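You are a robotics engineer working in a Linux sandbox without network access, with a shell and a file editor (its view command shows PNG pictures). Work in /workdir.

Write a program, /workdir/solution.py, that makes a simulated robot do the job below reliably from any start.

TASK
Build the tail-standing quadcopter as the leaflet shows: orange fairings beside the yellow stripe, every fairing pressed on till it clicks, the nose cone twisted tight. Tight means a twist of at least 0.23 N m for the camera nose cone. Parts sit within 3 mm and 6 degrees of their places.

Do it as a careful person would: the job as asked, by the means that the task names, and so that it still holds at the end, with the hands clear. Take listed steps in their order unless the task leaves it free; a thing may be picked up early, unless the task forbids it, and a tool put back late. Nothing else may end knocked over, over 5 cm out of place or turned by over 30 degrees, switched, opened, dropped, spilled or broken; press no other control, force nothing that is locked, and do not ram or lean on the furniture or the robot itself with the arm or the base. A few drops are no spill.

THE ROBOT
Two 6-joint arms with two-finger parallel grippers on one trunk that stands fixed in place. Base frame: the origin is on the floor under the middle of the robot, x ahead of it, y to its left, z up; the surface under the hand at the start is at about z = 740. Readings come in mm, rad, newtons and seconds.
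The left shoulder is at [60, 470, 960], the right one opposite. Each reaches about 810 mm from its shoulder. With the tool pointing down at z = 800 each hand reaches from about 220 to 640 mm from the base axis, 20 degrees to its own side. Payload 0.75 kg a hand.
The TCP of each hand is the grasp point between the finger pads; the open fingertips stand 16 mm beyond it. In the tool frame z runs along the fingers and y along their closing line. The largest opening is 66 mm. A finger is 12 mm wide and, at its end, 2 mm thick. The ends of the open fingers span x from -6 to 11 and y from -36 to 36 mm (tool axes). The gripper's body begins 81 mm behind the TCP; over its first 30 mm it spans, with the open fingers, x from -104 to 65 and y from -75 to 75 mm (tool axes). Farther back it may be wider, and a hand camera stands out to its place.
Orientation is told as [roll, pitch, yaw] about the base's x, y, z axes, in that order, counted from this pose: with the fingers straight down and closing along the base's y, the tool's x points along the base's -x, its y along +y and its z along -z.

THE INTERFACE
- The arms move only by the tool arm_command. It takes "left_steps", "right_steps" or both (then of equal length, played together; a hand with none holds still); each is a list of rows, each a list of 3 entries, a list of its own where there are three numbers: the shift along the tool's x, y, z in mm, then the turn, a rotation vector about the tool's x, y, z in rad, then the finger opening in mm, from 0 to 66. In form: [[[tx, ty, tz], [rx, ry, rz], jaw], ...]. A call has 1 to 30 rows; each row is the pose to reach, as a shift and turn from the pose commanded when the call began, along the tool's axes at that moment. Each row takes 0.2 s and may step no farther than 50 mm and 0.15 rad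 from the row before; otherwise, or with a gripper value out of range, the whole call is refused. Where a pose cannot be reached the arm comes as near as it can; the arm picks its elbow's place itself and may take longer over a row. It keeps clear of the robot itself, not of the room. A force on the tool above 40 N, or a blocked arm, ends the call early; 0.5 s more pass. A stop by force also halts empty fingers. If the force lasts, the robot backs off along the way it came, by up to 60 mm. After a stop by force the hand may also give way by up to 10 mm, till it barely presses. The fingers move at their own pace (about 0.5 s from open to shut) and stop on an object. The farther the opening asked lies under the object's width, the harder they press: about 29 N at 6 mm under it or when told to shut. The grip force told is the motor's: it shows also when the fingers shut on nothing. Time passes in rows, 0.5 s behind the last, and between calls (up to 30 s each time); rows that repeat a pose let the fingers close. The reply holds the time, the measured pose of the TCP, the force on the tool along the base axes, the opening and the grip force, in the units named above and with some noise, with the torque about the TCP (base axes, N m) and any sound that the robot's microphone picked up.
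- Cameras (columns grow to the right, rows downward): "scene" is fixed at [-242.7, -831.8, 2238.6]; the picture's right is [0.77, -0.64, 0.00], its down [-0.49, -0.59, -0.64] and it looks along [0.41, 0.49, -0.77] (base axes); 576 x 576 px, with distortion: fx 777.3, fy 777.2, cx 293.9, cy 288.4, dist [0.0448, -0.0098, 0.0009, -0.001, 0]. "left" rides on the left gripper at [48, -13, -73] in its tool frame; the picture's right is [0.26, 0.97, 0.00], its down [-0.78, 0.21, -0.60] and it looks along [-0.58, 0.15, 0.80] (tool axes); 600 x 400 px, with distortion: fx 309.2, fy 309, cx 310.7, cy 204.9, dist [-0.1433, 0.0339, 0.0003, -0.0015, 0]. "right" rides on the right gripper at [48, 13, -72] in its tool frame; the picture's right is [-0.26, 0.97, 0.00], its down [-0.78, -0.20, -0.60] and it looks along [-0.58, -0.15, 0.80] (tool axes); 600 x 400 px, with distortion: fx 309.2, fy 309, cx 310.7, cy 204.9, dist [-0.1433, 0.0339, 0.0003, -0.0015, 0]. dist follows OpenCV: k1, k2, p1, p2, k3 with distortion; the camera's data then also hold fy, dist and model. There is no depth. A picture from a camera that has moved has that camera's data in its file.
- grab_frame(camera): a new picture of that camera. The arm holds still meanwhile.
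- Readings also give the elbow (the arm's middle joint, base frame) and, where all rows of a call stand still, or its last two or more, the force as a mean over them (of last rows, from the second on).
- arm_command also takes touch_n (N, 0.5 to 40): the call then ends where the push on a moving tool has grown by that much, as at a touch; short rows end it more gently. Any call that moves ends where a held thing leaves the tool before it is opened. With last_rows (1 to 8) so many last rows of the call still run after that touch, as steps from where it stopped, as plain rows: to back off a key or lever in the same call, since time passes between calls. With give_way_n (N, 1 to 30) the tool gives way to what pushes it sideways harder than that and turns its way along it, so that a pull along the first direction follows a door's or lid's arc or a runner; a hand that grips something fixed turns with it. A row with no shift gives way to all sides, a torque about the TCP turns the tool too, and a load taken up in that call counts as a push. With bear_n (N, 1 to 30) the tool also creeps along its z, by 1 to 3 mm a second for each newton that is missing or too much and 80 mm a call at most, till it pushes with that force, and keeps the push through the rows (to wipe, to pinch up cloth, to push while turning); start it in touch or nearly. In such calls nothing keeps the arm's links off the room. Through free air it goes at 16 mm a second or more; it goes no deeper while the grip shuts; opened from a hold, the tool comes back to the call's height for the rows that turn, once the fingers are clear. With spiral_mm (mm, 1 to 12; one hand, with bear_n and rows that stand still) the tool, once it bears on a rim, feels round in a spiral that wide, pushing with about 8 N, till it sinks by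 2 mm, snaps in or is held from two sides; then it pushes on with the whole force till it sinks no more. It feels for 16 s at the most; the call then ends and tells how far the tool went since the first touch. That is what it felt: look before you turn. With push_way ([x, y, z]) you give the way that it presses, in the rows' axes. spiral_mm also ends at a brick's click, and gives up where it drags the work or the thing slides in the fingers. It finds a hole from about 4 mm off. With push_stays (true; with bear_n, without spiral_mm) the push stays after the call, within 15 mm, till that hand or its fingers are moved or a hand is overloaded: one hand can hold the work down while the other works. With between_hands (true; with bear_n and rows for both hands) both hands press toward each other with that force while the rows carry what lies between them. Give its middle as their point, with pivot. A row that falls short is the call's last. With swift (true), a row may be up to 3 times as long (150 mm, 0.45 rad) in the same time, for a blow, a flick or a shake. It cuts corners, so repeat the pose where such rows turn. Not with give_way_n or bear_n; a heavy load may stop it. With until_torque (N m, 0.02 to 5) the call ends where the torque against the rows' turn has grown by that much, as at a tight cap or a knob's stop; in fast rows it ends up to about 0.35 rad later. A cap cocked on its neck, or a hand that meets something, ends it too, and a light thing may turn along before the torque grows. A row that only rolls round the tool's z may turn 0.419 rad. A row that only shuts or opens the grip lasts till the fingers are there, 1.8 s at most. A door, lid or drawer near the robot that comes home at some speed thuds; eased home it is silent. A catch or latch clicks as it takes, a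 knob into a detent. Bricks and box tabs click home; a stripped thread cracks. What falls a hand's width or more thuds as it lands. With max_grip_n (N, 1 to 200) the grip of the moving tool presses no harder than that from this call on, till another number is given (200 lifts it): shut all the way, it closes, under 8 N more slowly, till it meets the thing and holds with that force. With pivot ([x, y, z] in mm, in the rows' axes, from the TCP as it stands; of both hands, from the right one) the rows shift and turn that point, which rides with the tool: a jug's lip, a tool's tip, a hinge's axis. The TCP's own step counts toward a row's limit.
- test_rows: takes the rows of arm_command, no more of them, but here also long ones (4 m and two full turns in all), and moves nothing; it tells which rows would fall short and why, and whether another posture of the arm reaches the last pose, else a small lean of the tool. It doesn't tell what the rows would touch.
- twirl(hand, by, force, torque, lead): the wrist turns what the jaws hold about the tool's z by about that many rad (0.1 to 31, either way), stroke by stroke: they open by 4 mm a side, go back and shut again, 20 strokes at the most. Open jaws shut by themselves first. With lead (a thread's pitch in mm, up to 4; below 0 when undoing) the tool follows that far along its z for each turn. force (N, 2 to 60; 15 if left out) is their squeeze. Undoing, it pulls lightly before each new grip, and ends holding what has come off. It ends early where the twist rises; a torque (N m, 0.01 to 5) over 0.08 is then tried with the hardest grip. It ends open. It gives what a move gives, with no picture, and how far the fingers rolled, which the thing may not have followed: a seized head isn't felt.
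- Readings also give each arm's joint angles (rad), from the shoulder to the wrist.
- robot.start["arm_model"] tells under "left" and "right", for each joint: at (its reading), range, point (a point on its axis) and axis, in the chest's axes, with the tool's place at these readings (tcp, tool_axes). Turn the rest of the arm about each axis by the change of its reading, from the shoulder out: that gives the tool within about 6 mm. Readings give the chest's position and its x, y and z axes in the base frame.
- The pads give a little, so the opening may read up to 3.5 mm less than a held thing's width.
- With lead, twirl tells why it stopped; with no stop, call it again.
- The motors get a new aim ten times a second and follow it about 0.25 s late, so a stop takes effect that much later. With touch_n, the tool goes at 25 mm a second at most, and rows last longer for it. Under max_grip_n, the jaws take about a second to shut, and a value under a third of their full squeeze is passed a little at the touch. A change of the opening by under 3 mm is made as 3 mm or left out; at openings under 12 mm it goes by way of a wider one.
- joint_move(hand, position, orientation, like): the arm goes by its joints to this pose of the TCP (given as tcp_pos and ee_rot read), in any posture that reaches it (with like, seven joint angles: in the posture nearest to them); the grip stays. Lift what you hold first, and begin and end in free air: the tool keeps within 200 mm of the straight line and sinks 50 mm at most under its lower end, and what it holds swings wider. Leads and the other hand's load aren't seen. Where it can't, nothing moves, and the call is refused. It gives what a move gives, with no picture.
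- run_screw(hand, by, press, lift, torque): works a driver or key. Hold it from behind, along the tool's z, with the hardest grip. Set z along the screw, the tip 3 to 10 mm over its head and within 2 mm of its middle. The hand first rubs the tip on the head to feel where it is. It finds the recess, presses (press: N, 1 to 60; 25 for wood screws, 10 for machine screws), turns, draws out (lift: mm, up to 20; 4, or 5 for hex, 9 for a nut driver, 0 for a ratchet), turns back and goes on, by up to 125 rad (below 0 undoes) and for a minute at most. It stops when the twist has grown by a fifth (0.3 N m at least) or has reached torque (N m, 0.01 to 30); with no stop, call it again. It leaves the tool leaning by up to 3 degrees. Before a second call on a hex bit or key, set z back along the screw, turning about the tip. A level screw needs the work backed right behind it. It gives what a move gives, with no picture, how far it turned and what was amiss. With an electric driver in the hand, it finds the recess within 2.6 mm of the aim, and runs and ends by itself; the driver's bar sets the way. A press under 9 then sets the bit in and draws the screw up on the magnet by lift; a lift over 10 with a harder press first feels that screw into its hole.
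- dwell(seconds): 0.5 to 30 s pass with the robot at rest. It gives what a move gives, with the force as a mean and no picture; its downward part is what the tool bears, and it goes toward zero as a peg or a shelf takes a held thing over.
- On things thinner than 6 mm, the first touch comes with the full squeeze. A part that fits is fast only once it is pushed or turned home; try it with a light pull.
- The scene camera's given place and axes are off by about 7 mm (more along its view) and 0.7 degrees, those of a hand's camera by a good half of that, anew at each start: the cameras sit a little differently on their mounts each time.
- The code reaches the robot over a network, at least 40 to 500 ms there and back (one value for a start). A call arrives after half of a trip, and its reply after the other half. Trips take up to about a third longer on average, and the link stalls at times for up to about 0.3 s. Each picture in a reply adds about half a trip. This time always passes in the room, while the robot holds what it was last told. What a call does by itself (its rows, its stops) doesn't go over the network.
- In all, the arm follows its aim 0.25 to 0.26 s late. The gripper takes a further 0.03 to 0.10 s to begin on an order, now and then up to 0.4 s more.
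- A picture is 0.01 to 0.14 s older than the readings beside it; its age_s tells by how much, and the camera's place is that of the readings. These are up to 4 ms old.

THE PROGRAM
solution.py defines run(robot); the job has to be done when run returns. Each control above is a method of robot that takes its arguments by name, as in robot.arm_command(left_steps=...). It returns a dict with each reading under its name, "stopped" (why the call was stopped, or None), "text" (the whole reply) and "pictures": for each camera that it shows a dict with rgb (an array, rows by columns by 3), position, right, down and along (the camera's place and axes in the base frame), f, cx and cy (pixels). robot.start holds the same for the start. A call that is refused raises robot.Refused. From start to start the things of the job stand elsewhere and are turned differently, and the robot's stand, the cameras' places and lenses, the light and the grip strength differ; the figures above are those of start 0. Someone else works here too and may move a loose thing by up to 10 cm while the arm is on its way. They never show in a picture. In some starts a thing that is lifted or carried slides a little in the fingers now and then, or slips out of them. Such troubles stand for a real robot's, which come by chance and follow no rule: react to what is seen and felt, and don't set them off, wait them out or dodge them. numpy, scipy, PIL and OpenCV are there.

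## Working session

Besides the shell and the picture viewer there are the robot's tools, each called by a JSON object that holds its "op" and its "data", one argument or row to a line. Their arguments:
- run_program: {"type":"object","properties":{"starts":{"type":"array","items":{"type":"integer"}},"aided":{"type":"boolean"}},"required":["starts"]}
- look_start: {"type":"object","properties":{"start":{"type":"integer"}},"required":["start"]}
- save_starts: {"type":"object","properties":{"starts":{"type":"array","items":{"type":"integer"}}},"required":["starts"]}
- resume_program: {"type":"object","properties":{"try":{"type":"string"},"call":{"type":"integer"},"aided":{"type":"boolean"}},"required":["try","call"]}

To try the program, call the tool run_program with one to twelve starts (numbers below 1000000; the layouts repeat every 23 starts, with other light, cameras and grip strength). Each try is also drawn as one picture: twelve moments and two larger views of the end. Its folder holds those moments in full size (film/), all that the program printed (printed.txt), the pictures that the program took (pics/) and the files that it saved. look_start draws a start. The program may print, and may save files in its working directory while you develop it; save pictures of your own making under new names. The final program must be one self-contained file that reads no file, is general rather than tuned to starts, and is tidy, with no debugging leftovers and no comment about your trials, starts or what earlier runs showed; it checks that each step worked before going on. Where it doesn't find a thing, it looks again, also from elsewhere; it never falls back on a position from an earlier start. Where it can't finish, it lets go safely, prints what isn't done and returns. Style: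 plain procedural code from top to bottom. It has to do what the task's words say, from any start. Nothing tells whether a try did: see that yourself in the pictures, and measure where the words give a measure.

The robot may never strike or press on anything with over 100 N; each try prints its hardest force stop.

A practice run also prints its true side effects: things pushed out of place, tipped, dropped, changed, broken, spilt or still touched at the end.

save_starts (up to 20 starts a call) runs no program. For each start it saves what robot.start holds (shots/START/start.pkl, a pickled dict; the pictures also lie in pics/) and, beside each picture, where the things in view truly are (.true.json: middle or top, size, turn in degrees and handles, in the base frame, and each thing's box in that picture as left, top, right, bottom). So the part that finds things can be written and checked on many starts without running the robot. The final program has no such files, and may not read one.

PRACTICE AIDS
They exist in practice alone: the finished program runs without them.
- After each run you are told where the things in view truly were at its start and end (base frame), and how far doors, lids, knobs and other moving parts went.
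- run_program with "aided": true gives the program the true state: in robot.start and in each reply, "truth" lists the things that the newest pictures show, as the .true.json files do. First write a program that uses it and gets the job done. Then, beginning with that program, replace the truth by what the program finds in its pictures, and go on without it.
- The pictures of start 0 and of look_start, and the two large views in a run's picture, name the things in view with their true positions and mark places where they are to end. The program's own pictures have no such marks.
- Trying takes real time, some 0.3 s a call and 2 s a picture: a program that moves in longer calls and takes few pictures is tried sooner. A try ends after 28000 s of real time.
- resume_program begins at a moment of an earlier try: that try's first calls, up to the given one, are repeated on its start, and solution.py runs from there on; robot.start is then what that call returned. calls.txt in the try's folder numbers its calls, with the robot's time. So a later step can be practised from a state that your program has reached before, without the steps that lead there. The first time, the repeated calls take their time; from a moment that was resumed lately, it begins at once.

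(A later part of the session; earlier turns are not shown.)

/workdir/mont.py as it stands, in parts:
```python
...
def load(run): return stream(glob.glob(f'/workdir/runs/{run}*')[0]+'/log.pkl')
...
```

```bash
cd /workdir; ls runs/046_start223 runs/046_start223/pics; cat runs/046_start223/printed.txt; cat nt.sh; cat dv.py; cat src/find.py; cat src/vision.py
```

```text
runs/046_start223:
calls.pkl
calls.txt
film
film.png
log.pkl
notes.txt
pics
printed.txt
solution.py

runs/046_start223/pics:
000_left.json
000_left.png
000_right.json
000_right.png
000_scene.json
000_scene.png
006_scene.json
006_scene.png
007_scene.json
007_scene.png
008_scene.json
008_scene.png
Not done: the whole job, as the jig with the fuselage was not found
real 18 {'joint_move': 2, 'arm_command': 6, 'grab_frame': 5}
MB 127 cpu 3
#!/bin/bash
grep -v -e recheck -e 'travel' -e ' jig ' -e 'found scene' $(ls -d runs/$1*)/notes.txt | cut -c1-${2:-150}
# offline access to the program's modules
import os,sys,glob
os.chdir('/workdir')
for f in ['head','vision','parts','arm','calib']+[x for x in ['hand','find','plan','watch','task'] if os.path.exists(f'src/{x}.py')]+['dbg']: exec(compile(open(f'/workdir/src/{f}.py').read(),f+'.py','exec'))
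from mont import load, mont, gam, stream
def use(e):
    w,a=copy.deepcopy(e['snap']); world.clear(); world.update(w); world.setdefault('sightings',[]); arms.update(a); world['reply']=e['state']
def view_of(e,cal=None):
    use(e)
    if cal:
        for h in HANDS: arms[h]['errors']=cal[1][1][h]['errors']
        world['jig']=cal[1][0]['jig']
    c=e['cam']; v=make_view(e['r']['pictures'][c]); v['camera']=c; v['number']=-1
    if c in HANDS:
        v['q']=arms[c]['q'].copy(); v['T']=tool_pose(c)@camera_mount(c)
        if 'finger_free' in globals(): v['free']=finger_free(c,v)
    return v
def cp(path): return pickle.load(open(glob.glob('/workdir/runs/'+path)[0],'rb'))
def calls(run): return stream(glob.glob(f'/workdir/runs/{run}*')[0]+'/calls.pkl')
def overlay(view,bodies,scale=2,box=None,g=0.6,colors=[(255,0,0),(0,255,0),(255,255,0),(0,255,255),(255,0,255)],hide=(),free=False):
    im=gam(view['rgb'].astype(np.uint8),g)
    if free: im=np.where(view['free'][...,None],im,(im*np.array([1,0.8,0.5])).astype(np.uint8))
    im=cv2.resize(im,None,fx=scale,fy=scale,interpolation=cv2.INTER_CUBIC)
    for i,(s,T) in enumerate(bodies):
        _,_,uv,n=visible_edges(view,s,T,list(bodies)+list(hide))
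        for u in uv:
            p=((u+0.5)*scale-0.5).round().astype(int); cv2.circle(im,(int(p[0]),int(p[1])),1 if scale>=3 else 0,colors[i%len(colors)],-1)
    if box is not None:
        c,w,h=box; c=pixels_of(view,np.array(c,float)) if len(c)==3 else c
        x0=int(np.clip(c[0]-w/2,0,view['rgb'].shape[1]-w)*scale); y0=int(np.clip(c[1]-h/2,0,view['rgb'].shape[0]-h)*scale); im=im[y0:y0+int(h*scale),x0:x0+int(w*scale)]
    if view.get('camera')!='scene': im=im[::-1,::-1]
    return np.ascontiguousarray(im)
def rectify(v,T,ur,vr,s=4,g=0.5,grid=10):
    # plane = T's x (columns) and y (rows)
    U,V=np.meshgrid(np.arange(ur[0],ur[1],1/s),np.arange(vr[0],vr[1],1/s)); P=np.stack([U,V,0*U],-1)
    im=gam(np.clip(sample(v['rgb'],pixels_of(v,apply(T,P))),0,255).astype(np.uint8),g)
    for u in range(int(np.ceil(ur[0]/grid)*grid),int(ur[1]),grid):
        for w in range(int(np.ceil(vr[0]/grid)*grid),int(vr[1]),grid): cv2.circle(im,(int((u-ur[0])*s),int((w-vr[0])*s)),2 if u==0 or w==0 else 1,(255,0,0),-1)
        if u%(2*grid)==0: cv2.putText(im,str(u),(int((u-ur[0])*s)-10,12),0,0.4,(0,0,255),1)
    for w in range(int(np.ceil(vr[0]/grid/2)*grid*2),int(vr[1]),2*grid): cv2.putText(im,str(w),(2,int((w-vr[0])*s)+4),0,0.4,(0,0,255),1)
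    return im
def plot(panels,cols,out='v/a.png',W=420,H=330):
    ims=[]
    for title,series in panels:
        im=np.full((H,W,3),255,np.uint8); X=np.concatenate([s[0] for s in series]); Y=np.concatenate([s[1] for s in series])
        x0,x1,y0,y1=X.min(),X.max(),Y.min(),Y.max(); f=lambda x,y:(int(30+(x-x0)/(x1-x0+1e-9)*(W-40)),int(H-20-(y-y0)/(y1-y0+1e-9)*(H-40)))
        cv2.line(im,f(x0,0),f(x1,0),(200,200,200)); cv2.line(im,f(0,y0),f(0,y1),(200,200,200))
        for s,c in zip(series,[(220,0,0),(0,150,0),(0,0,230),(0,0,0),(230,140,0),(160,0,160)]*3):
            for x,y in zip(s[0],s[1]): cv2.circle(im,f(x,y),2,c,-1)
            if len(s)>2: cv2.polylines(im,[np.array([f(x,y) for x,y in zip(s[0],s[1])])],False,c)
        cv2.putText(im,f'{title} x[{x0:.1f},{x1:.1f}] y[{y0:.1f},{y1:.1f}]',(5,14),0,0.45,(0,0,0),1); ims.append(im)
    mont(ims,out,cols)


# ---------------------------------------------------------------- finding things by colour and outline

def corners_of(shape):
    return np.vstack([hull[3] for hull in shape['hulls']])


def resting(shape, up):
    """The pose in which a body rests on the table, with its middle over the origin and this direction of its own upward."""
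    up = unit(np.array(up, float))
    across = unit(np.cross(up, [1e-6, 0, 1]))
    R = np.array([np.cross(across, up), across, up])
    return pose([*-(R @ middle_of(shape))[:2], -(corners_of(shape) @ up).min()], R)


def is_lying(T):
    return T[2, 2] < 0.7


def stuffing_of(shape):
    """Points spread evenly through the inside of a body."""
    corners = corners_of(shape)
    points = np.random.default_rng(0).uniform(corners.min(0), corners.max(0), (20000, 3))
    inside = [(points @ planes[:, :3].T + planes[:, 3]).max(1) < -1 for planes, _, _, _ in shape['hulls']]
    return points[np.any(inside, 0)][:200]


def kind_of(shape, tint, count, period, span, standing, *fallen):
    """period is the turn after which it looks the same (0: any), and span the range of turns in which its outline is sought.
    standing lists its upright pose on the table, and fallen the directions of its own that point up when it has fallen over."""
    shape['stuffing'] = stuffing_of(shape)
    return dict(shape=shape, tint=tint, count=count, period=period, span=span, rests=standing + [resting(shape, up) for up in fallen])


FULL, QUARTER_TURN = 2 * np.pi, np.pi / 2
NOSE_DOWN = [(np.cos(tilt), 0, -np.sin(tilt)) for tilt in (0.15, 0.5, 0.85, 1.2)]
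KINDS = dict(
    jig=kind_of(JIG, 'solid', 1, FULL, 0, [pose()]),
    leaflet=kind_of(LEAFLET, 'solid', 1, FULL, 1.4, [pose((-70, 0, 0))]),
    stand=kind_of(STAND, 'white', 1, np.pi, np.pi, [pose()]),
    battery=kind_of(BATTERY, 'blue', 1, QUARTER_TURN, QUARTER_TURN, [pose()], (1, 0, 0)),
    orange=kind_of(FAIRING, 'orange', 2, 0, 0, [pose()], *NOSE_DOWN),
    cone=kind_of(CONE, 'dark', 1, FULL, 0, [pose()], (1, 0, -0.31)),
    white=kind_of(FAIRING, 'white', 2, 0, 0, [pose()], *NOSE_DOWN),
    wing=kind_of(WING, 'dark', 4, FULL, FULL, [pose((-45, 0, 0))], (0.169, 1, 0), (0.169, -1, 0)),
    motor=kind_of(MOTOR, 'solid', 4, 0, 0, [], (1, 0, 0.143), (0, 0, -1)))
TABLE_X, TABLE_Y = (240, 900), (-640, 560)
WORK_SPACE = new_shape()
add_hull(WORK_SPACE, list(itertools.product(TABLE_X, TABLE_Y, (0, 80))))


def table_grid(step):
    return np.array([(x, y, world['jig'][2, 3]) for x in np.arange(*TABLE_X, step) for y in np.arange(*TABLE_Y, step)])


def above(value, level, width):
    return np.clip((value - level) / width + 0.5, 0, 1)


def tints(view):
    """For each colour that matters, how well every pixel has it; colours are judged against that of the table."""
    if 'tints' not in view:
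        level = np.log(view['tone'] + 4)
        points = table_grid(15)
        points = points[in_picture(view, pixels_of(view, points)) & ~hidden(points, view['T'][:3, 3], bodies_but(), 2.0)]
        table = sample(level, pixels_of(view, points)[None])[0] if len(points) else np.zeros((0, 3))
        table = table[table[:, 0] - table[:, 2] < -0.12]
        colours = world.setdefault(('table', view['camera']), [])
        if len(table) >= (200 if colours else 20):
            colours.append(np.median(table, 0))
        level -= np.median(colours or [np.log([85, 100, 112])], 0).astype(np.float32)
        light, warmth = level.mean(2), level[..., 0] - level[..., 2]
        lime = level[..., 1] - (level[..., 0] + level[..., 2]) / 2
        dark = above(warmth - 3 * lime - 0.15 * light, 0.24, 0.16) * above(-light, 0.2, 0.2)
        dark *= above(-warmth, -0.36, 0.12) * above(warmth, -0.2, 0.15)
        white = above(warmth, 0.17, 0.12) * above(-warmth, -0.7, 0.2) * above(light + 4 * lime, -0.65, 0.3)
        view['tints'] = dict(dark=dark, white=white, solid=np.maximum(dark, above(warmth, 0.14, 0.12)),
                             orange=above(warmth, 0.9, 0.3), blue=above(-warmth, 0.2, 0.15),
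                             yellow=above(warmth, 0.9, 0.3) * above(lime, 0.12, 0.1))
    return view['tints']


def things_of(*kinds):
    return [thing for thing in world['things'] if thing['kind'] in kinds]


def thing_at(*seat):
    return next((thing for thing in world['things'] if thing['seat'] == seat), None)


def add_thing(kind, T, seat=None):
    """seat is None on the table, misses lists the holds with which a move failed, done tells that it is fitted for good,
    seen_in and clarity are the number and the clarity of the picture in which it was last measured,
    and faced tells that a cone's turn is known from seeing its lens face on."""
    world['things'].append(dict(kind=kind, T=T, seat=seat, misses=[], done=False, seen_in=0, clarity=0.0, faced=False))
    return world['things'][-1]


def forget(*gone):
    world['things'] = [thing for thing in world['things'] if not any(thing is lost for lost in gone)]


def is_known(thing):
    return any(thing is known for known in world['things'])


def missing(kind):
    return KINDS[kind]['count'] - len(things_of(kind))


def bodies_but(*left_out):
    """The jig and all known things, each as (shape, pose)."""
    things = [thing for thing in world['things'] if not any(thing is gone for gone in left_out)]
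    return [(JIG, world['jig'])] + [(KINDS[thing['kind']]['shape'], thing['T']) for thing in things]


def on_level(view, pixel, height):
    """The point at this height that a pixel shows."""
    eye, ray = view['T'][:3, 3], view['T'][:3, :3] @ rays_of(view['lens'], pixel)[0]
    return eye + ray * (height - eye[2]) / min(ray[2], -1e-3)


def colour_maps(view, kind, others):
    """What each pixel is worth inside a thing's outline, and what it costs just outside."""
    free = view['free'] & (cv2.dilate(cover(view, others), np.ones((3, 3), np.uint8)) == 0)
    if view['camera'] == 'scene':
        free &= cover(view, [(WORK_SPACE, pose((0, 0, world['jig'][2, 3])))]) > 0
    tint = tints(view)[KINDS[kind]['tint']] * free
    return np.dstack([2 * tint - free, tint]).astype(np.float32)


def slide(view, shape, poses, maps, reach, size=16):
    """Slide each pose across the table by up to reach mm. Gives the best fit of an outline to the colours, and its pose."""
    middle = apply(poses[0], middle_of(shape))
    centre = pixels_of(view, middle)
    shapes = [outlines(view, shape, T) for T in poses]
    if not all(shapes):
        return -1.0, poses[0]
    zoom = size / max(np.abs(polygon - centre).max() for polygons in shapes for polygon in polygons)
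    half, rim = size + size // 8, np.ones((size // 4 + 1,) * 2, np.uint8)
    steps = int(reach * zoom * view['lens']['f'] / apply(inv(view['T']), middle)[2] + 0.7)
    patch = cv2.warpAffine(maps, np.c_[zoom * np.eye(2), half + steps - zoom * centre], (2 * (half + steps) + 1,) * 2)
    gain, loss = cv2.split(patch)
    best = (-np.inf,)
    for T, polygons in zip(poses, shapes):
        inside = filled([(polygon - centre) * zoom + half for polygon in polygons], (2 * half + 1,) * 2).astype(np.float32)
        around = cv2.dilate(inside, rim) - inside
        score = (cv2.matchTemplate(gain, inside / inside.sum(), cv2.TM_CCORR)
                 - cv2.matchTemplate(loss, around / around.sum(), cv2.TM_CCORR))
        if score.max() > best[0]:
            best = score.max(), T, np.array(np.unravel_index(score.argmax(), score.shape))[::-1] - steps
    return best[0], pose(on_level(view, centre + best[2] / zoom, middle[2]) - middle) @ best[1]


def search(view, kind, rests, others):
    """Poses on the table at which the picture may show a thing of this kind beside the other bodies, with their scores."""
    shape = KINDS[kind]['shape']
    maps = colour_maps(view, kind, others)
    middle, extent = middle_of(shape), max(hull[2] for hull in shape['hulls'])
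    step = max(60.0, 0.6 * extent)
    seen = cv2.integral(maps[..., 1])
    found = []
    for rest in rests:
        span = FULL if is_lying(rest) else KINDS[kind]['span']
        yaws = np.arange(-span / 2, span / 2 + 0.01, np.pi / 9)
        for cell in table_grid(step):
            X = apply(inv(view['T']), cell + [0, 0, apply(rest, middle)[2]])
            if X[2] < max(50.0, 0.7 * np.hypot(X[0], X[1])):
                continue
            scale, centre = view['lens']['f'] / X[2], project(view['lens'], X)
            (u0, v0), (u1, v1) = np.clip([centre - 0.6 * step * scale, centre + 0.6 * step * scale], 0, maps.shape[1::-1]).astype(int)
            if seen[v1, u1] + seen[v0, u0] - seen[v0, u1] - seen[v1, u0] < 0.3 * (min(extent, 0.6 * step) * scale) ** 2:
                continue
            score, T = slide(view, shape, [pose(cell, Rz(yaw)) @ rest for yaw in yaws], maps, 0.6 * step)
            for fine in (0.15, 0.06):
                if score > 0.1:
                    spins = [0] if len(yaws) == 1 else fine * np.array([0, -1, 1, -2, 2])
                    score, T = slide(view, shape, [turned(T, spin, middle) for spin in spins], maps, 0.3 * extent, 32)
            x, y, _ = apply(T, middle)
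            if score > 0.2 and TABLE_X[0] < x < TABLE_X[1] and TABLE_Y[0] < y < TABLE_Y[1]:
                found.append((score, T))
    best = []
    for score, T in sorted(found, key=lambda entry: -entry[0]):
        if all(np.abs(gap(T, better) / [4, 4, 4, 0.1, 0.1, 0.1]).max() > 1 for _, better in best):
            best.append((score, T))
    return best[:8 * len(rests)]


def sharpness(view, T):
    """Pixels to the millimetre at a pose."""
    return view['lens']['f'] / np.linalg.norm(T[:3, 3] - view['T'][:3, 3])


def showing(view, shape, T, others):
    """The pixels at which points spread through a body show, and what share of those points they are."""
    points = apply(T, shape['stuffing'])
    X = apply(inv(view['T']), points)
    pixels = project(view['lens'], X)
    seen = np.flatnonzero((X[:, 2] > 0.6 * np.hypot(X[:, 0], X[:, 1])) & in_picture(view, pixels, 1))
    seen = seen[~hidden(points[seen], view['T'][:3, 3], others, 0.5)]
    return pixels[seen].round().astype(int), len(seen) / len(points)


def clarity(view, T, shown):
    """How well a picture tells a thing's place on the table: from near, from above and unhidden."""
    return sharpness(view, T) * unit(view['T'][:3, 3] - T[:3, 3])[2] * shown


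def colour_share(view, kind, pixels):
    return tints(view)[KINDS[kind]['tint']][pixels[:, 1], pixels[:, 0]].mean() if len(pixels) else 0.0


def spread_about(point, T, sizes):
    """The covariance of the nudges of a pose that shift it and turn it about a point by these sizes."""
    lever = np.eye(6)
    lever[:3, 3:] = np.cross(point - T[:3, 3], np.eye(3)).T
    return lever @ np.diag(sizes) ** 2 @ lever.T


def measure(view, kind, T, others, shift=4.0, spin=0.1, rise=0.7, rock=0.002):
    """Lay a resting thing's edges on the picture. Adds how much of it shows, and how much of that has its colour."""
< truncated lines 304-394 >
...ght)) @ T


def turned(T, angle, point=(0, 0, 0)):
    """T turned about the vertical through a point of its own."""
    place = apply(T, point)
    return pose(place, Rz(angle)) @ pose(-place) @ T


def bearing(vector):
    return np.arctan2(vector[1], vector[0])


def levelled(T):
    return pose(T[:3, 3], Rz(bearing(T[:3, 0])))


def unit(v):
    return v / np.maximum(np.linalg.norm(v, axis=-1, keepdims=True), 1e-12)


# ---------------------------------------------------------------- shapes

def new_shape():
    """Edge samples with their tangents, smooth outlines, and convex hulls that hide what lies behind."""
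    return dict(points=np.zeros((0, 3)), tangents=np.zeros((0, 3)), lathes=[], lofts=[], hulls=[])


def add_lines(shape, corners, T=np.eye(4), closed=False, step=1.5):
    corners = apply(T, corners)
    ends = np.roll(corners, -1, 0) if closed else corners[1:]
    for a, b in zip(corners, ends):
        n = max(1, int(np.linalg.norm(b - a) / step + 0.137))
        share = (np.arange(n) + 1.0) / (n + 1)
        shape['points'] = np.vstack([shape['points'], a + share[:, None] * (b - a)])
        shape['tangents'] = np.vstack([shape['tangents'], np.tile(unit(b - a), (n, 1))])


def add_arc(shape, radius, z, T=np.eye(4), start=0.0, end=2 * np.pi, step=1.5):
    n = max(8, int(radius * (end - start) / step + 0.137))
    a = start + (np.arange(n) + 0.5) / n * (end - start)
    shape['points'] = np.vstack([shape['points'], apply(T, np.c_[radius * np.cos(a), radius * np.sin(a), z + 0 * a])])
    shape['tangents'] = np.vstack([shape['tangents'], np.c_[-np.sin(a), np.cos(a), 0 * a] @ T[:3, :3].T])


def add_hull(shape, corners, T=np.eye(4)):
    corners = apply(T, corners)
    planes = ConvexHull(corners).equations
    planes = planes[np.unique(planes.round(3), axis=0, return_index=True)[1]]
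    middle = corners.mean(0)
    shape['hulls'].append((planes, middle, np.linalg.norm(corners - middle, axis=1).max(), corners))


def add_box(shape, x, y, z, T=np.eye(4), step=1.5, foot=True):
    ring = [(x[0], y[0]), (x[1], y[0]), (x[1], y[1]), (x[0], y[1])]
    for level in z if foot else z[1:]:
        add_lines(shape, [(a, b, level) for a, b in ring], T, True, step)
    for a, b in ring:
        add_lines(shape, [(a, b, z[0]), (a, b, z[1])], T, step=step)
    add_hull(shape, [(a, b, level) for a, b in ring for level in z], T)


def add_lathe(shape, profile, T=np.eye(4), step=1.5):
    """A convex body of revolution about z; profile lists (radius, z) from the bottom up."""
    profile = np.array(profile, float)
    rows = []
    for a, b in zip(profile, profile[1:]):
        n = max(1, int(np.linalg.norm(b - a) / step + 0.137))
        normal = unit(np.array([b[1] - a[1], a[0] - b[0]]))
        rows += [np.r_[a + (k + 0.5) / n * (b - a), normal] for k in range(n)]
    shape['lathes'].append((np.array(rows), T))
    coarse = profile[np.unique(np.linspace(0, len(profile) - 1, 6).round().astype(int))]
    a = np.arange(16) * np.pi / 8
    add_hull(shape, np.vstack([np.c_[r * np.cos(a), r * np.sin(a), z + 0 * a] for r, z in coarse]), T)


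def add_loft(shape, first, second):
    """A convex body ruled between two closed curves with equally many points."""
    shape['lofts'].append((first, second))
    add_hull(shape, np.vstack([first[::4], second[::4]]))


def middle_of(shape):
    return np.mean([hull[1] for hull in shape['hulls']], 0)


def edges_seen_from(shape, eye):
    """All edge samples of a shape, with the outlines of its smooth parts as they appear from eye."""
    points, tangents = [shape['points']], [shape['tangents']]
    for rows, T in shape['lathes']:
        local = apply(inv(T), eye)
        r, z, nr, nz = rows.T
        cosine = (nr * r + nz * (z - local[2])) / np.maximum(nr * np.hypot(*local[:2]), 1e-9)
        for side in (-1, 1):
            a = np.arctan2(local[1], local[0]) + side * np.arccos(np.clip(cosine, -1, 1))
            P = np.c_[r * np.cos(a), r * np.sin(a), z]
            tangent = unit(np.cross(np.c_[nr * np.cos(a), nr * np.sin(a), nz], P - local))
            points.append(apply(T, P))
            tangents.append(tangent @ T[:3, :3].T * (np.abs(cosine) < 1)[:, None])
    for first, second in shape['lofts']:
        normals = np.cross(np.roll(first, -1, 0) - first, second - first)
        front = ((first - eye) * normals).sum(1) > 0
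        share = np.linspace(0.03, 0.97, 36)[:, None]
        for k in (np.argmax(front & ~np.roll(front, 1)), np.argmax(~front & np.roll(front, 1))):
            points.append(first[k] + share * (second[k] - first[k]))
            tangents.append(np.tile(unit(second[k] - first[k]), (len(share), 1)))
    return np.vstack(points), np.vstack(tangents)


def hidden(points, eye, bodies, swell=-0.25):
    """Which of the points cannot be seen from eye for the bodies, each a (shape, pose)."""
    out = np.zeros(len(points), bool)
    for shape, T in bodies:
        back = inv(T)
        start = apply(back, eye)
        rays = apply(back, points) - start
        length = np.linalg.norm(rays, axis=1)
        for planes, middle, radius, _ in shape['hulls']:
            along = np.clip(rays @ (middle - start) / length ** 2, 0, 1)
            miss = np.linalg.norm(start + along[:, None] * rays - middle, axis=1)
            near = np.flatnonzero(~out & (miss < radius + max(swell, 0)))
            if len(near) == 0:
                continue
            slope = rays[near] @ planes[:, :3].T
            cross = (swell - planes[:, :3] @ start - planes[:, 3]) / np.where(np.abs(slope) < 1e-9, 1e-9, slope)
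            enter = np.where(slope <= -1e-9, cross, 0).max(1)
            leave = np.where(slope > -1e-9, cross, 1).min(1)
            out[near[enter < np.minimum(leave, 1)]] = True
    return out


# ---------------------------------------------------------------- cameras

def project(lens, X):
    """Pixels of points given in a camera's frame."""
    z = np.maximum(X[..., 2], 1.0)
    x, y = np.clip(X[..., 0] / z, -2, 2), np.clip(X[..., 1] / z, -2, 2)
    k1, k2, p1, p2, k3 = lens['dist']
    r2 = x * x + y * y
    radial = 1 + r2 * (k1 + r2 * (k2 + r2 * k3))
    u = x * radial + 2 * p1 * x * y + p2 * (r2 + 2 * x * x)
    v = y * radial + p1 * (r2 + 2 * y * y) + 2 * p2 * x * y
    return np.stack([lens['f'] * u + lens['cx'], lens['fy'] * v + lens['cy']], -1)


def rays_of(lens, pixels):
    K = np.array([[lens['f'], 0, lens['cx']], [0, lens['fy'], lens['cy']], [0, 0, 1]])
    xy = cv2.undistortPoints(np.asarray(pixels, float).reshape(-1, 1, 2), K, np.asarray(lens['dist'], float))[:, 0]
    return np.c_[xy, np.ones(len(xy))]


def make_view(picture):
    """A picture prepared for measuring, with the camera's pose as it is told."""
    axes = np.column_stack([picture['right'], picture['down'], picture['along']])
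    told = pose(picture['position'], Rotation.from_matrix(axes).as_matrix())
    lens = dict(f=picture['f'], fy=picture.get('fy', picture['f']), cx=picture['cx'], cy=picture['cy'],
                dist=np.asarray(picture.get('dist', np.zeros(5)), float))
    rgb = np.asarray(picture['rgb']).astype(np.float32)
    return dict(rgb=rgb, tone=cv2.GaussianBlur(rgb, (0, 0), 0.6), lens=lens, told=told, T=told.copy(),
                free=np.ones(rgb.shape[:2], bool))


def pixels_of(view, points):
    return project(view['lens'], apply(inv(view['T']), points))


def in_picture(view, pixels, margin=3):
    height, width = view['free'].shape
    u, v = pixels[..., 0], pixels[..., 1]
    inside = (u > margin) & (u < width - 1 - margin) & (v > margin) & (v < height - 1 - margin)
    return inside & view['free'][np.clip(v, 0, height - 1).round().astype(int), np.clip(u, 0, width - 1).round().astype(int)]


def sample(image, pixels):
    grid = pixels.astype(np.float32)
    return cv2.remap(image, grid[..., 0], grid[..., 1], cv2.INTER_LINEAR, borderMode=cv2.BORDER_REPLICATE)


def outlines(view, shape, T):
    """The polygons in the picture that a body's hulls cover."""
    polygons = []
    for _, middle, radius, corners in shape['hulls']:
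        to_camera = inv(view['T']) @ T
        if len(corners) <= 24 and radius > 0.15 * np.linalg.norm(apply(to_camera, middle)):
            share = np.linspace(0, 0.5, 7)[:, None, None, None]
            corners = (corners * share + corners[:, None] * (1 - share)).reshape(-1, 3)
        X = apply(to_camera, corners)
        X = X[X[:, 2] > 0.45 * np.hypot(X[:, 0], X[:, 1])]
        if len(X) > 2:
            polygons.append(cv2.convexHull(project(view['lens'], X).astype(np.float32))[:, 0])
    return polygons


def filled(polygons, size):
    mask = np.zeros(size, np.uint8)
    for polygon in polygons:
        cv2.fillConvexPoly(mask, np.round(16 * polygon).astype(np.int32), 1, shift=4)
    return mask


def cover(view, bodies):
    return filled([polygon for shape, T in bodies for polygon in outlines(view, shape, T)], view['free'].shape)


def visible_edges(view, shape, T, bodies):
    """Edge samples of one body that this view should show: indices, points, pixels and normals in the picture."""
    eye = view['T'][:3, 3]
    points, tangents = edges_seen_from(shape, apply(inv(T), eye))
    to_camera = inv(view['T']) @ T
    X = apply(to_camera, points)
    pixels = project(view['lens'], X)
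    along = project(view['lens'], X + 0.1 * tangents @ to_camera[:3, :3].T) - pixels
    speed = np.linalg.norm(along, axis=1) * np.linalg.norm(X, axis=1) / (0.1 * view['lens']['f'])
    keep = np.flatnonzero((X[:, 2] > 15) & (speed > 0.2) & in_picture(view, pixels))
    keep = keep[~hidden(apply(T, points[keep]), eye, bodies)]
    return keep, points[keep], pixels[keep], unit(along[keep, ::-1] * [1, -1])


def edge_strength(view, pixels, normals, reach):
    """Contrast across each edge sample, at half-pixel offsets along its normal."""
    offsets = np.arange(-2 * reach - 4, 2 * reach + 5) * 0.5
    line = pixels[:, None] + offsets[None, :, None] * normals[:, None]
    side = normals[:, None, ::-1] * [1, -1]
    tone = sum(sample(view['tone'], line + k * side) for k in (-1.2, 0, 1.2)) / 3
    change = np.linalg.norm(tone[:, 3:] - tone[:, :-3], axis=2) / np.sqrt(3)
    level = (tone[:, 3:] + tone[:, :-3]).mean(2) / 2
    return (offsets[3:] + offsets[:-3]) / 2, change, level


def find_edges(view, pixels, normals, reach):
    """Offset to the likeliest edge within reach pixels of each sample, and how much to trust it."""
    offsets, change, level = edge_strength(view, pixels, normals, int(np.ceil(reach)))
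    middle = change[:, 1:-1]
    clear = np.clip((middle - 1.0) / (4 + 0.06 * level[:, 1:-1]), 0, None)
    peak = (middle >= change[:, :-2]) & (middle > change[:, 2:])
    worth = peak * clear / (1 + 0.5 * clear) * np.exp(-(offsets[1:-1] / reach) ** 2)
    k = worth.argmax(1)
    n = np.arange(len(k))
    a, b, c = change[n, k], change[n, k + 1], change[n, k + 2]
    offset = offsets[k + 1] + 0.5 * np.clip(0.5 * (a - c) / np.minimum(a - 2 * b + c, -1e-6), -0.5, 0.5)
    return offset, np.minimum(clear[n, k], 1) ** 2 * (worth[n, k] > 0)


def pixel_slopes(view, points, normals):
    """How far each point moves along its normal in the picture per mm along the base axes."""
    base = pixels_of(view, points)
    return np.stack([((pixels_of(view, points + 0.01 * axis) - base) * normals).sum(1) / 0.01 for axis in np.eye(3)], 1)


def edge_maps(view, blur):
    """Edge contrast for eight directions of the normal, saturated so that faint edges count too."""
    if blur not in view:
        tone = cv2.GaussianBlur(view['rgb'], (0, 0), 1.0)
        gx, gy = (cv2.Sobel(tone, cv2.CV_32F, *d, scale=0.125) for d in ((1, 0), (0, 1)))
        xx, xy, yy = (gx * gx).mean(2), (gx * gy).mean(2), (gy * gy).mean(2)
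        size = np.sqrt(xx + yy)
        clear = np.clip((size - 0.6) / (1.5 + 0.025 * tone.mean(2)), 0, 1) * view['free']
        angle = 0.5 * np.arctan2(2 * xy, xx - yy)
        maps = [(clear * np.cos(angle - k * np.pi / 8) ** 12).astype(np.float32) for k in range(8)]
        view[blur] = np.array([cv2.GaussianBlur(m, (0, 0), blur) - cv2.GaussianBlur(m, (0, 0), 3 * blur + 3) for m in maps])
    return view[blur]


def edge_score(view, pixels, normals, blur):
    """Mean edge response for sets of samples; the last axis but one runs over the samples."""
    maps = edge_maps(view, blur)
    way = np.round(np.arctan2(normals[..., 1], normals[..., 0]) * 8 / np.pi).astype(int) % 8
    u = np.clip(pixels[..., 0] + 0.5, 0, maps.shape[2] - 1).astype(int)
    v = np.clip(pixels[..., 1] + 0.5, 0, maps.shape[1] - 1).astype(int)
    return (maps[way, v, u] * in_picture(view, pixels, 1)).mean(-1)


def scan(view, shape, poses, shifts, others):
    """The few poses, each moved by the best of the shifts, that lay a body's edges best on those of the picture."""
    trials = []
    for T in poses:
        _, points, _, normals = visible_edges(view, shape, T, [(shape, T)] + others)
        if len(points) > 20:
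            every = len(points) // 120 + 1
            score = edge_score(view, pixels_of(view, apply(T, points[::every]) + shifts[:, None]), normals[::every], 2.0)
            trials.append((score.max(), pose(shifts[score.argmax()]) @ T))
    return [T for _, T in sorted(trials, key=lambda trial: -trial[0])[:8]]


def edge_terms(view, shape, T, bodies, reach):
    """For one body in one view: offsets of the edges found, their weights, and their slopes by a nudge of the body."""
    _, points, pixels, normals = visible_edges(view, shape, T, bodies)
    if len(points) < 6:
        return np.zeros((0, 6)), np.zeros(0), np.zeros(0)
    offsets, weights = find_edges(view, pixels, normals, reach)
    points = apply(T, points)
    slopes = pixel_slopes(view, points, normals)
    return np.c_[slopes, np.cross(points - T[:3, 3], slopes)], offsets, weights


def match(view, shape, T, spread, others=(), reaches=(5, 4, 3, 2, 1.5), guess=None):
    """The pose that lays a body's edges on those of the picture, what they tell of it, and the share that fits.

    spread is the covariance of the nudge that may lead from the guess to the true pose."""
    guess = T if guess is None else guess
    belief = np.linalg.inv(spread)
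    for reach in reaches:
        J, offsets, weights = edge_terms(view, shape, T, [(shape, T)] + list(others), reach)
        step, misfit, known = np.zeros(6), offsets, np.zeros((6, 6))
        for k in range(5):
            width = max(0.6, reach / (1 + 0.7 * k))
            trust = weights / (1 + (misfit / width) ** 2) ** 2 / width ** 2
            known = J.T @ (J * trust[:, None])
            step = np.linalg.solve(known + belief, J.T @ (trust * offsets) - belief @ gap(T, guess))
            misfit = offsets - J @ step
        T = nudged(T, step)
    good = (weights * (np.abs(misfit) < 0.7)).sum()
    return dict(T=T, known=known, share=good / max(len(weights), 1), count=good)


def spread_of(shift, angle):
    return np.diag(np.r_[np.ones(3) * shift, np.ones(3) * angle] ** 2)
```

```bash
cd /workdir; cat > t40.py <<'E'
from dv import *
L=load('046_start223')
print(len(L),[ (e.get('cam'),e.get('name')) for e in L])
E
python3 t40.py; python3 -c "
from PIL import Image
im=Image.open('runs/046_start223/pics/006_scene.png').resize((1152,1152),Image.BICUBIC); im.save('v/a.png')"; sed -n '/^def measure(/,$p' src/find.py; cat mont.py
```

```text
3 [('scene', None), ('scene', None), ('scene', None)]
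def measure(view, kind, T, others, shift=4.0, spin=0.1, rise=0.7, rock=0.002):
    """Lay a resting thing's edges on the picture. Adds how much of it shows, and how much of that has its colour."""
    shape = KINDS[kind]['shape']
    if is_lying(T):
        rock = 0.15 if shape is FAIRING else 0.05
        spread = spread_about(apply(T, middle_of(shape)), T, [shift, shift, rise + 0.5, rock, rock, 1.5 * spin])
    else:
        spread = np.diag([shift, shift, rise, rock, rock, spin if KINDS[kind]['period'] else 1e-4]) ** 2
    far = np.clip((1.5 * max(shift, rise) + 1) * sharpness(view, T), 2.5, 9)
    fit = match(view, shape, T, spread, others, np.geomspace(far, 1.5, 5))
    pixels, fit['shown'] = showing(view, shape, fit['T'], others)
    fit['colour'] = colour_share(view, kind, pixels)
    return fit


def evidence(fit):
    """The edge samples that fit, less a part of those that don't."""
    return fit['count'] * (1.4 - 0.4 / max(fit['share'], 0.01))


def best_guess(view, kind, others):
    """The best fit of a thing of this kind on the table beside the other bodies, or None. Only close pictures show fallen things."""
    shape, close, found = KINDS[kind]['shape'], view['camera'] in HANDS and world['ready'], []
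    for score, T in search(view, kind, [rest for rest in KINDS[kind]['rests'] if close or not is_lying(rest)], others):
        if not is_lying(T) or clarity(view, T, 1.0) > 0.5:
            fit = measure(view, kind, T, others, 10.0 if kind == 'leaflet' else 4.0)
            fit['worth'] = score + fit['share'] * min(1, 0.5 + fit['shown']) - 0.15 * (is_lying(T) and kind != 'motor')
            sound = fit['share'] > 0.45 and fit['colour'] > 0.55 and fit['worth'] > 0.85
            if sound and gaps(balls_in(shape, fit['T']), solids_of(others)).min() > -7:
                found.append(fit)
    best = max(found, key=lambda fit: fit['worth'], default=None)
    if best and shape is FAIRING:
        rivals = [fit for fit in found if np.linalg.norm((fit['T'] - best['T'])[:3] @ [*middle_of(shape), 1]) < 25]
        return max(rivals, key=lambda fit: evidence(fit) + 40 * fit['worth'])
    return best


def discover(view, kind):
    """Add the thing of this kind that the picture shows best among those not yet known. Tells whether there is one."""
    fit = best_guess(view, kind, bodies_but())
    if fit:
        add_thing(kind, fit['T']).update(seen_in=view['number'], fit=fit, clarity=0.5 * clarity(view, fit['T'], fit['shown']))
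        note('found', view['camera'], kind, fit['T'][:3, 3], fit['T'][:3, 2], fit['worth'], fit['share'])
    return fit is not None
import sys, pickle, numpy as np, cv2, glob
# usage: mont.py rundir out cols scale idx...
def stream(path):
    out=[]; f=open(path,'rb')
    while True:
        try: x=pickle.load(f)
        except Exception: return out
        out+=x if isinstance(x,list) else [x]
def load(run): return stream(glob.glob(f'/workdir/runs/{run}*')[0]+'/log.pkl')
def mont(ims,out,cols,scale=1):
    ims=[cv2.resize(i,None,fx=scale,fy=scale,interpolation=cv2.INTER_CUBIC if scale>1 else cv2.INTER_AREA) if scale!=1 else i for i in ims]
    H=max(i.shape[0] for i in ims); W=max(i.shape[1] for i in ims)
    rows=(len(ims)+cols-1)//cols
    M=np.zeros((rows*H,cols*W,3),np.uint8)
    for k,i in enumerate(ims): M[k//cols*H:k//cols*H+i.shape[0],k%cols*W:k%cols*W+i.shape[1]]=i
    cv2.imwrite(out,M[...,::-1])
def gam(i,g=0.6): return (255*(i/255.)**g).astype(np.uint8)
if __name__=='__main__':
    L=load(sys.argv[1]); g=float(sys.argv[4]); idx=[int(a) for a in sys.argv[5:]] or range(len(L))
    ims=[]
    for k in idx:
        i=gam(L[k]['r']['pictures'][L[k]['cam']]['rgb'],g)
        if L[k]['cam']!='scene': i=i[::-1,::-1]
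        i=i.copy(); cv2.putText(i,f"{k} {L[k]['tag']}",(5,15),0,0.5,(255,255,0),1); ims.append(i)
    mont(ims,'/workdir/v/a.png',int(sys.argv[2]),float(sys.argv[3]))
```

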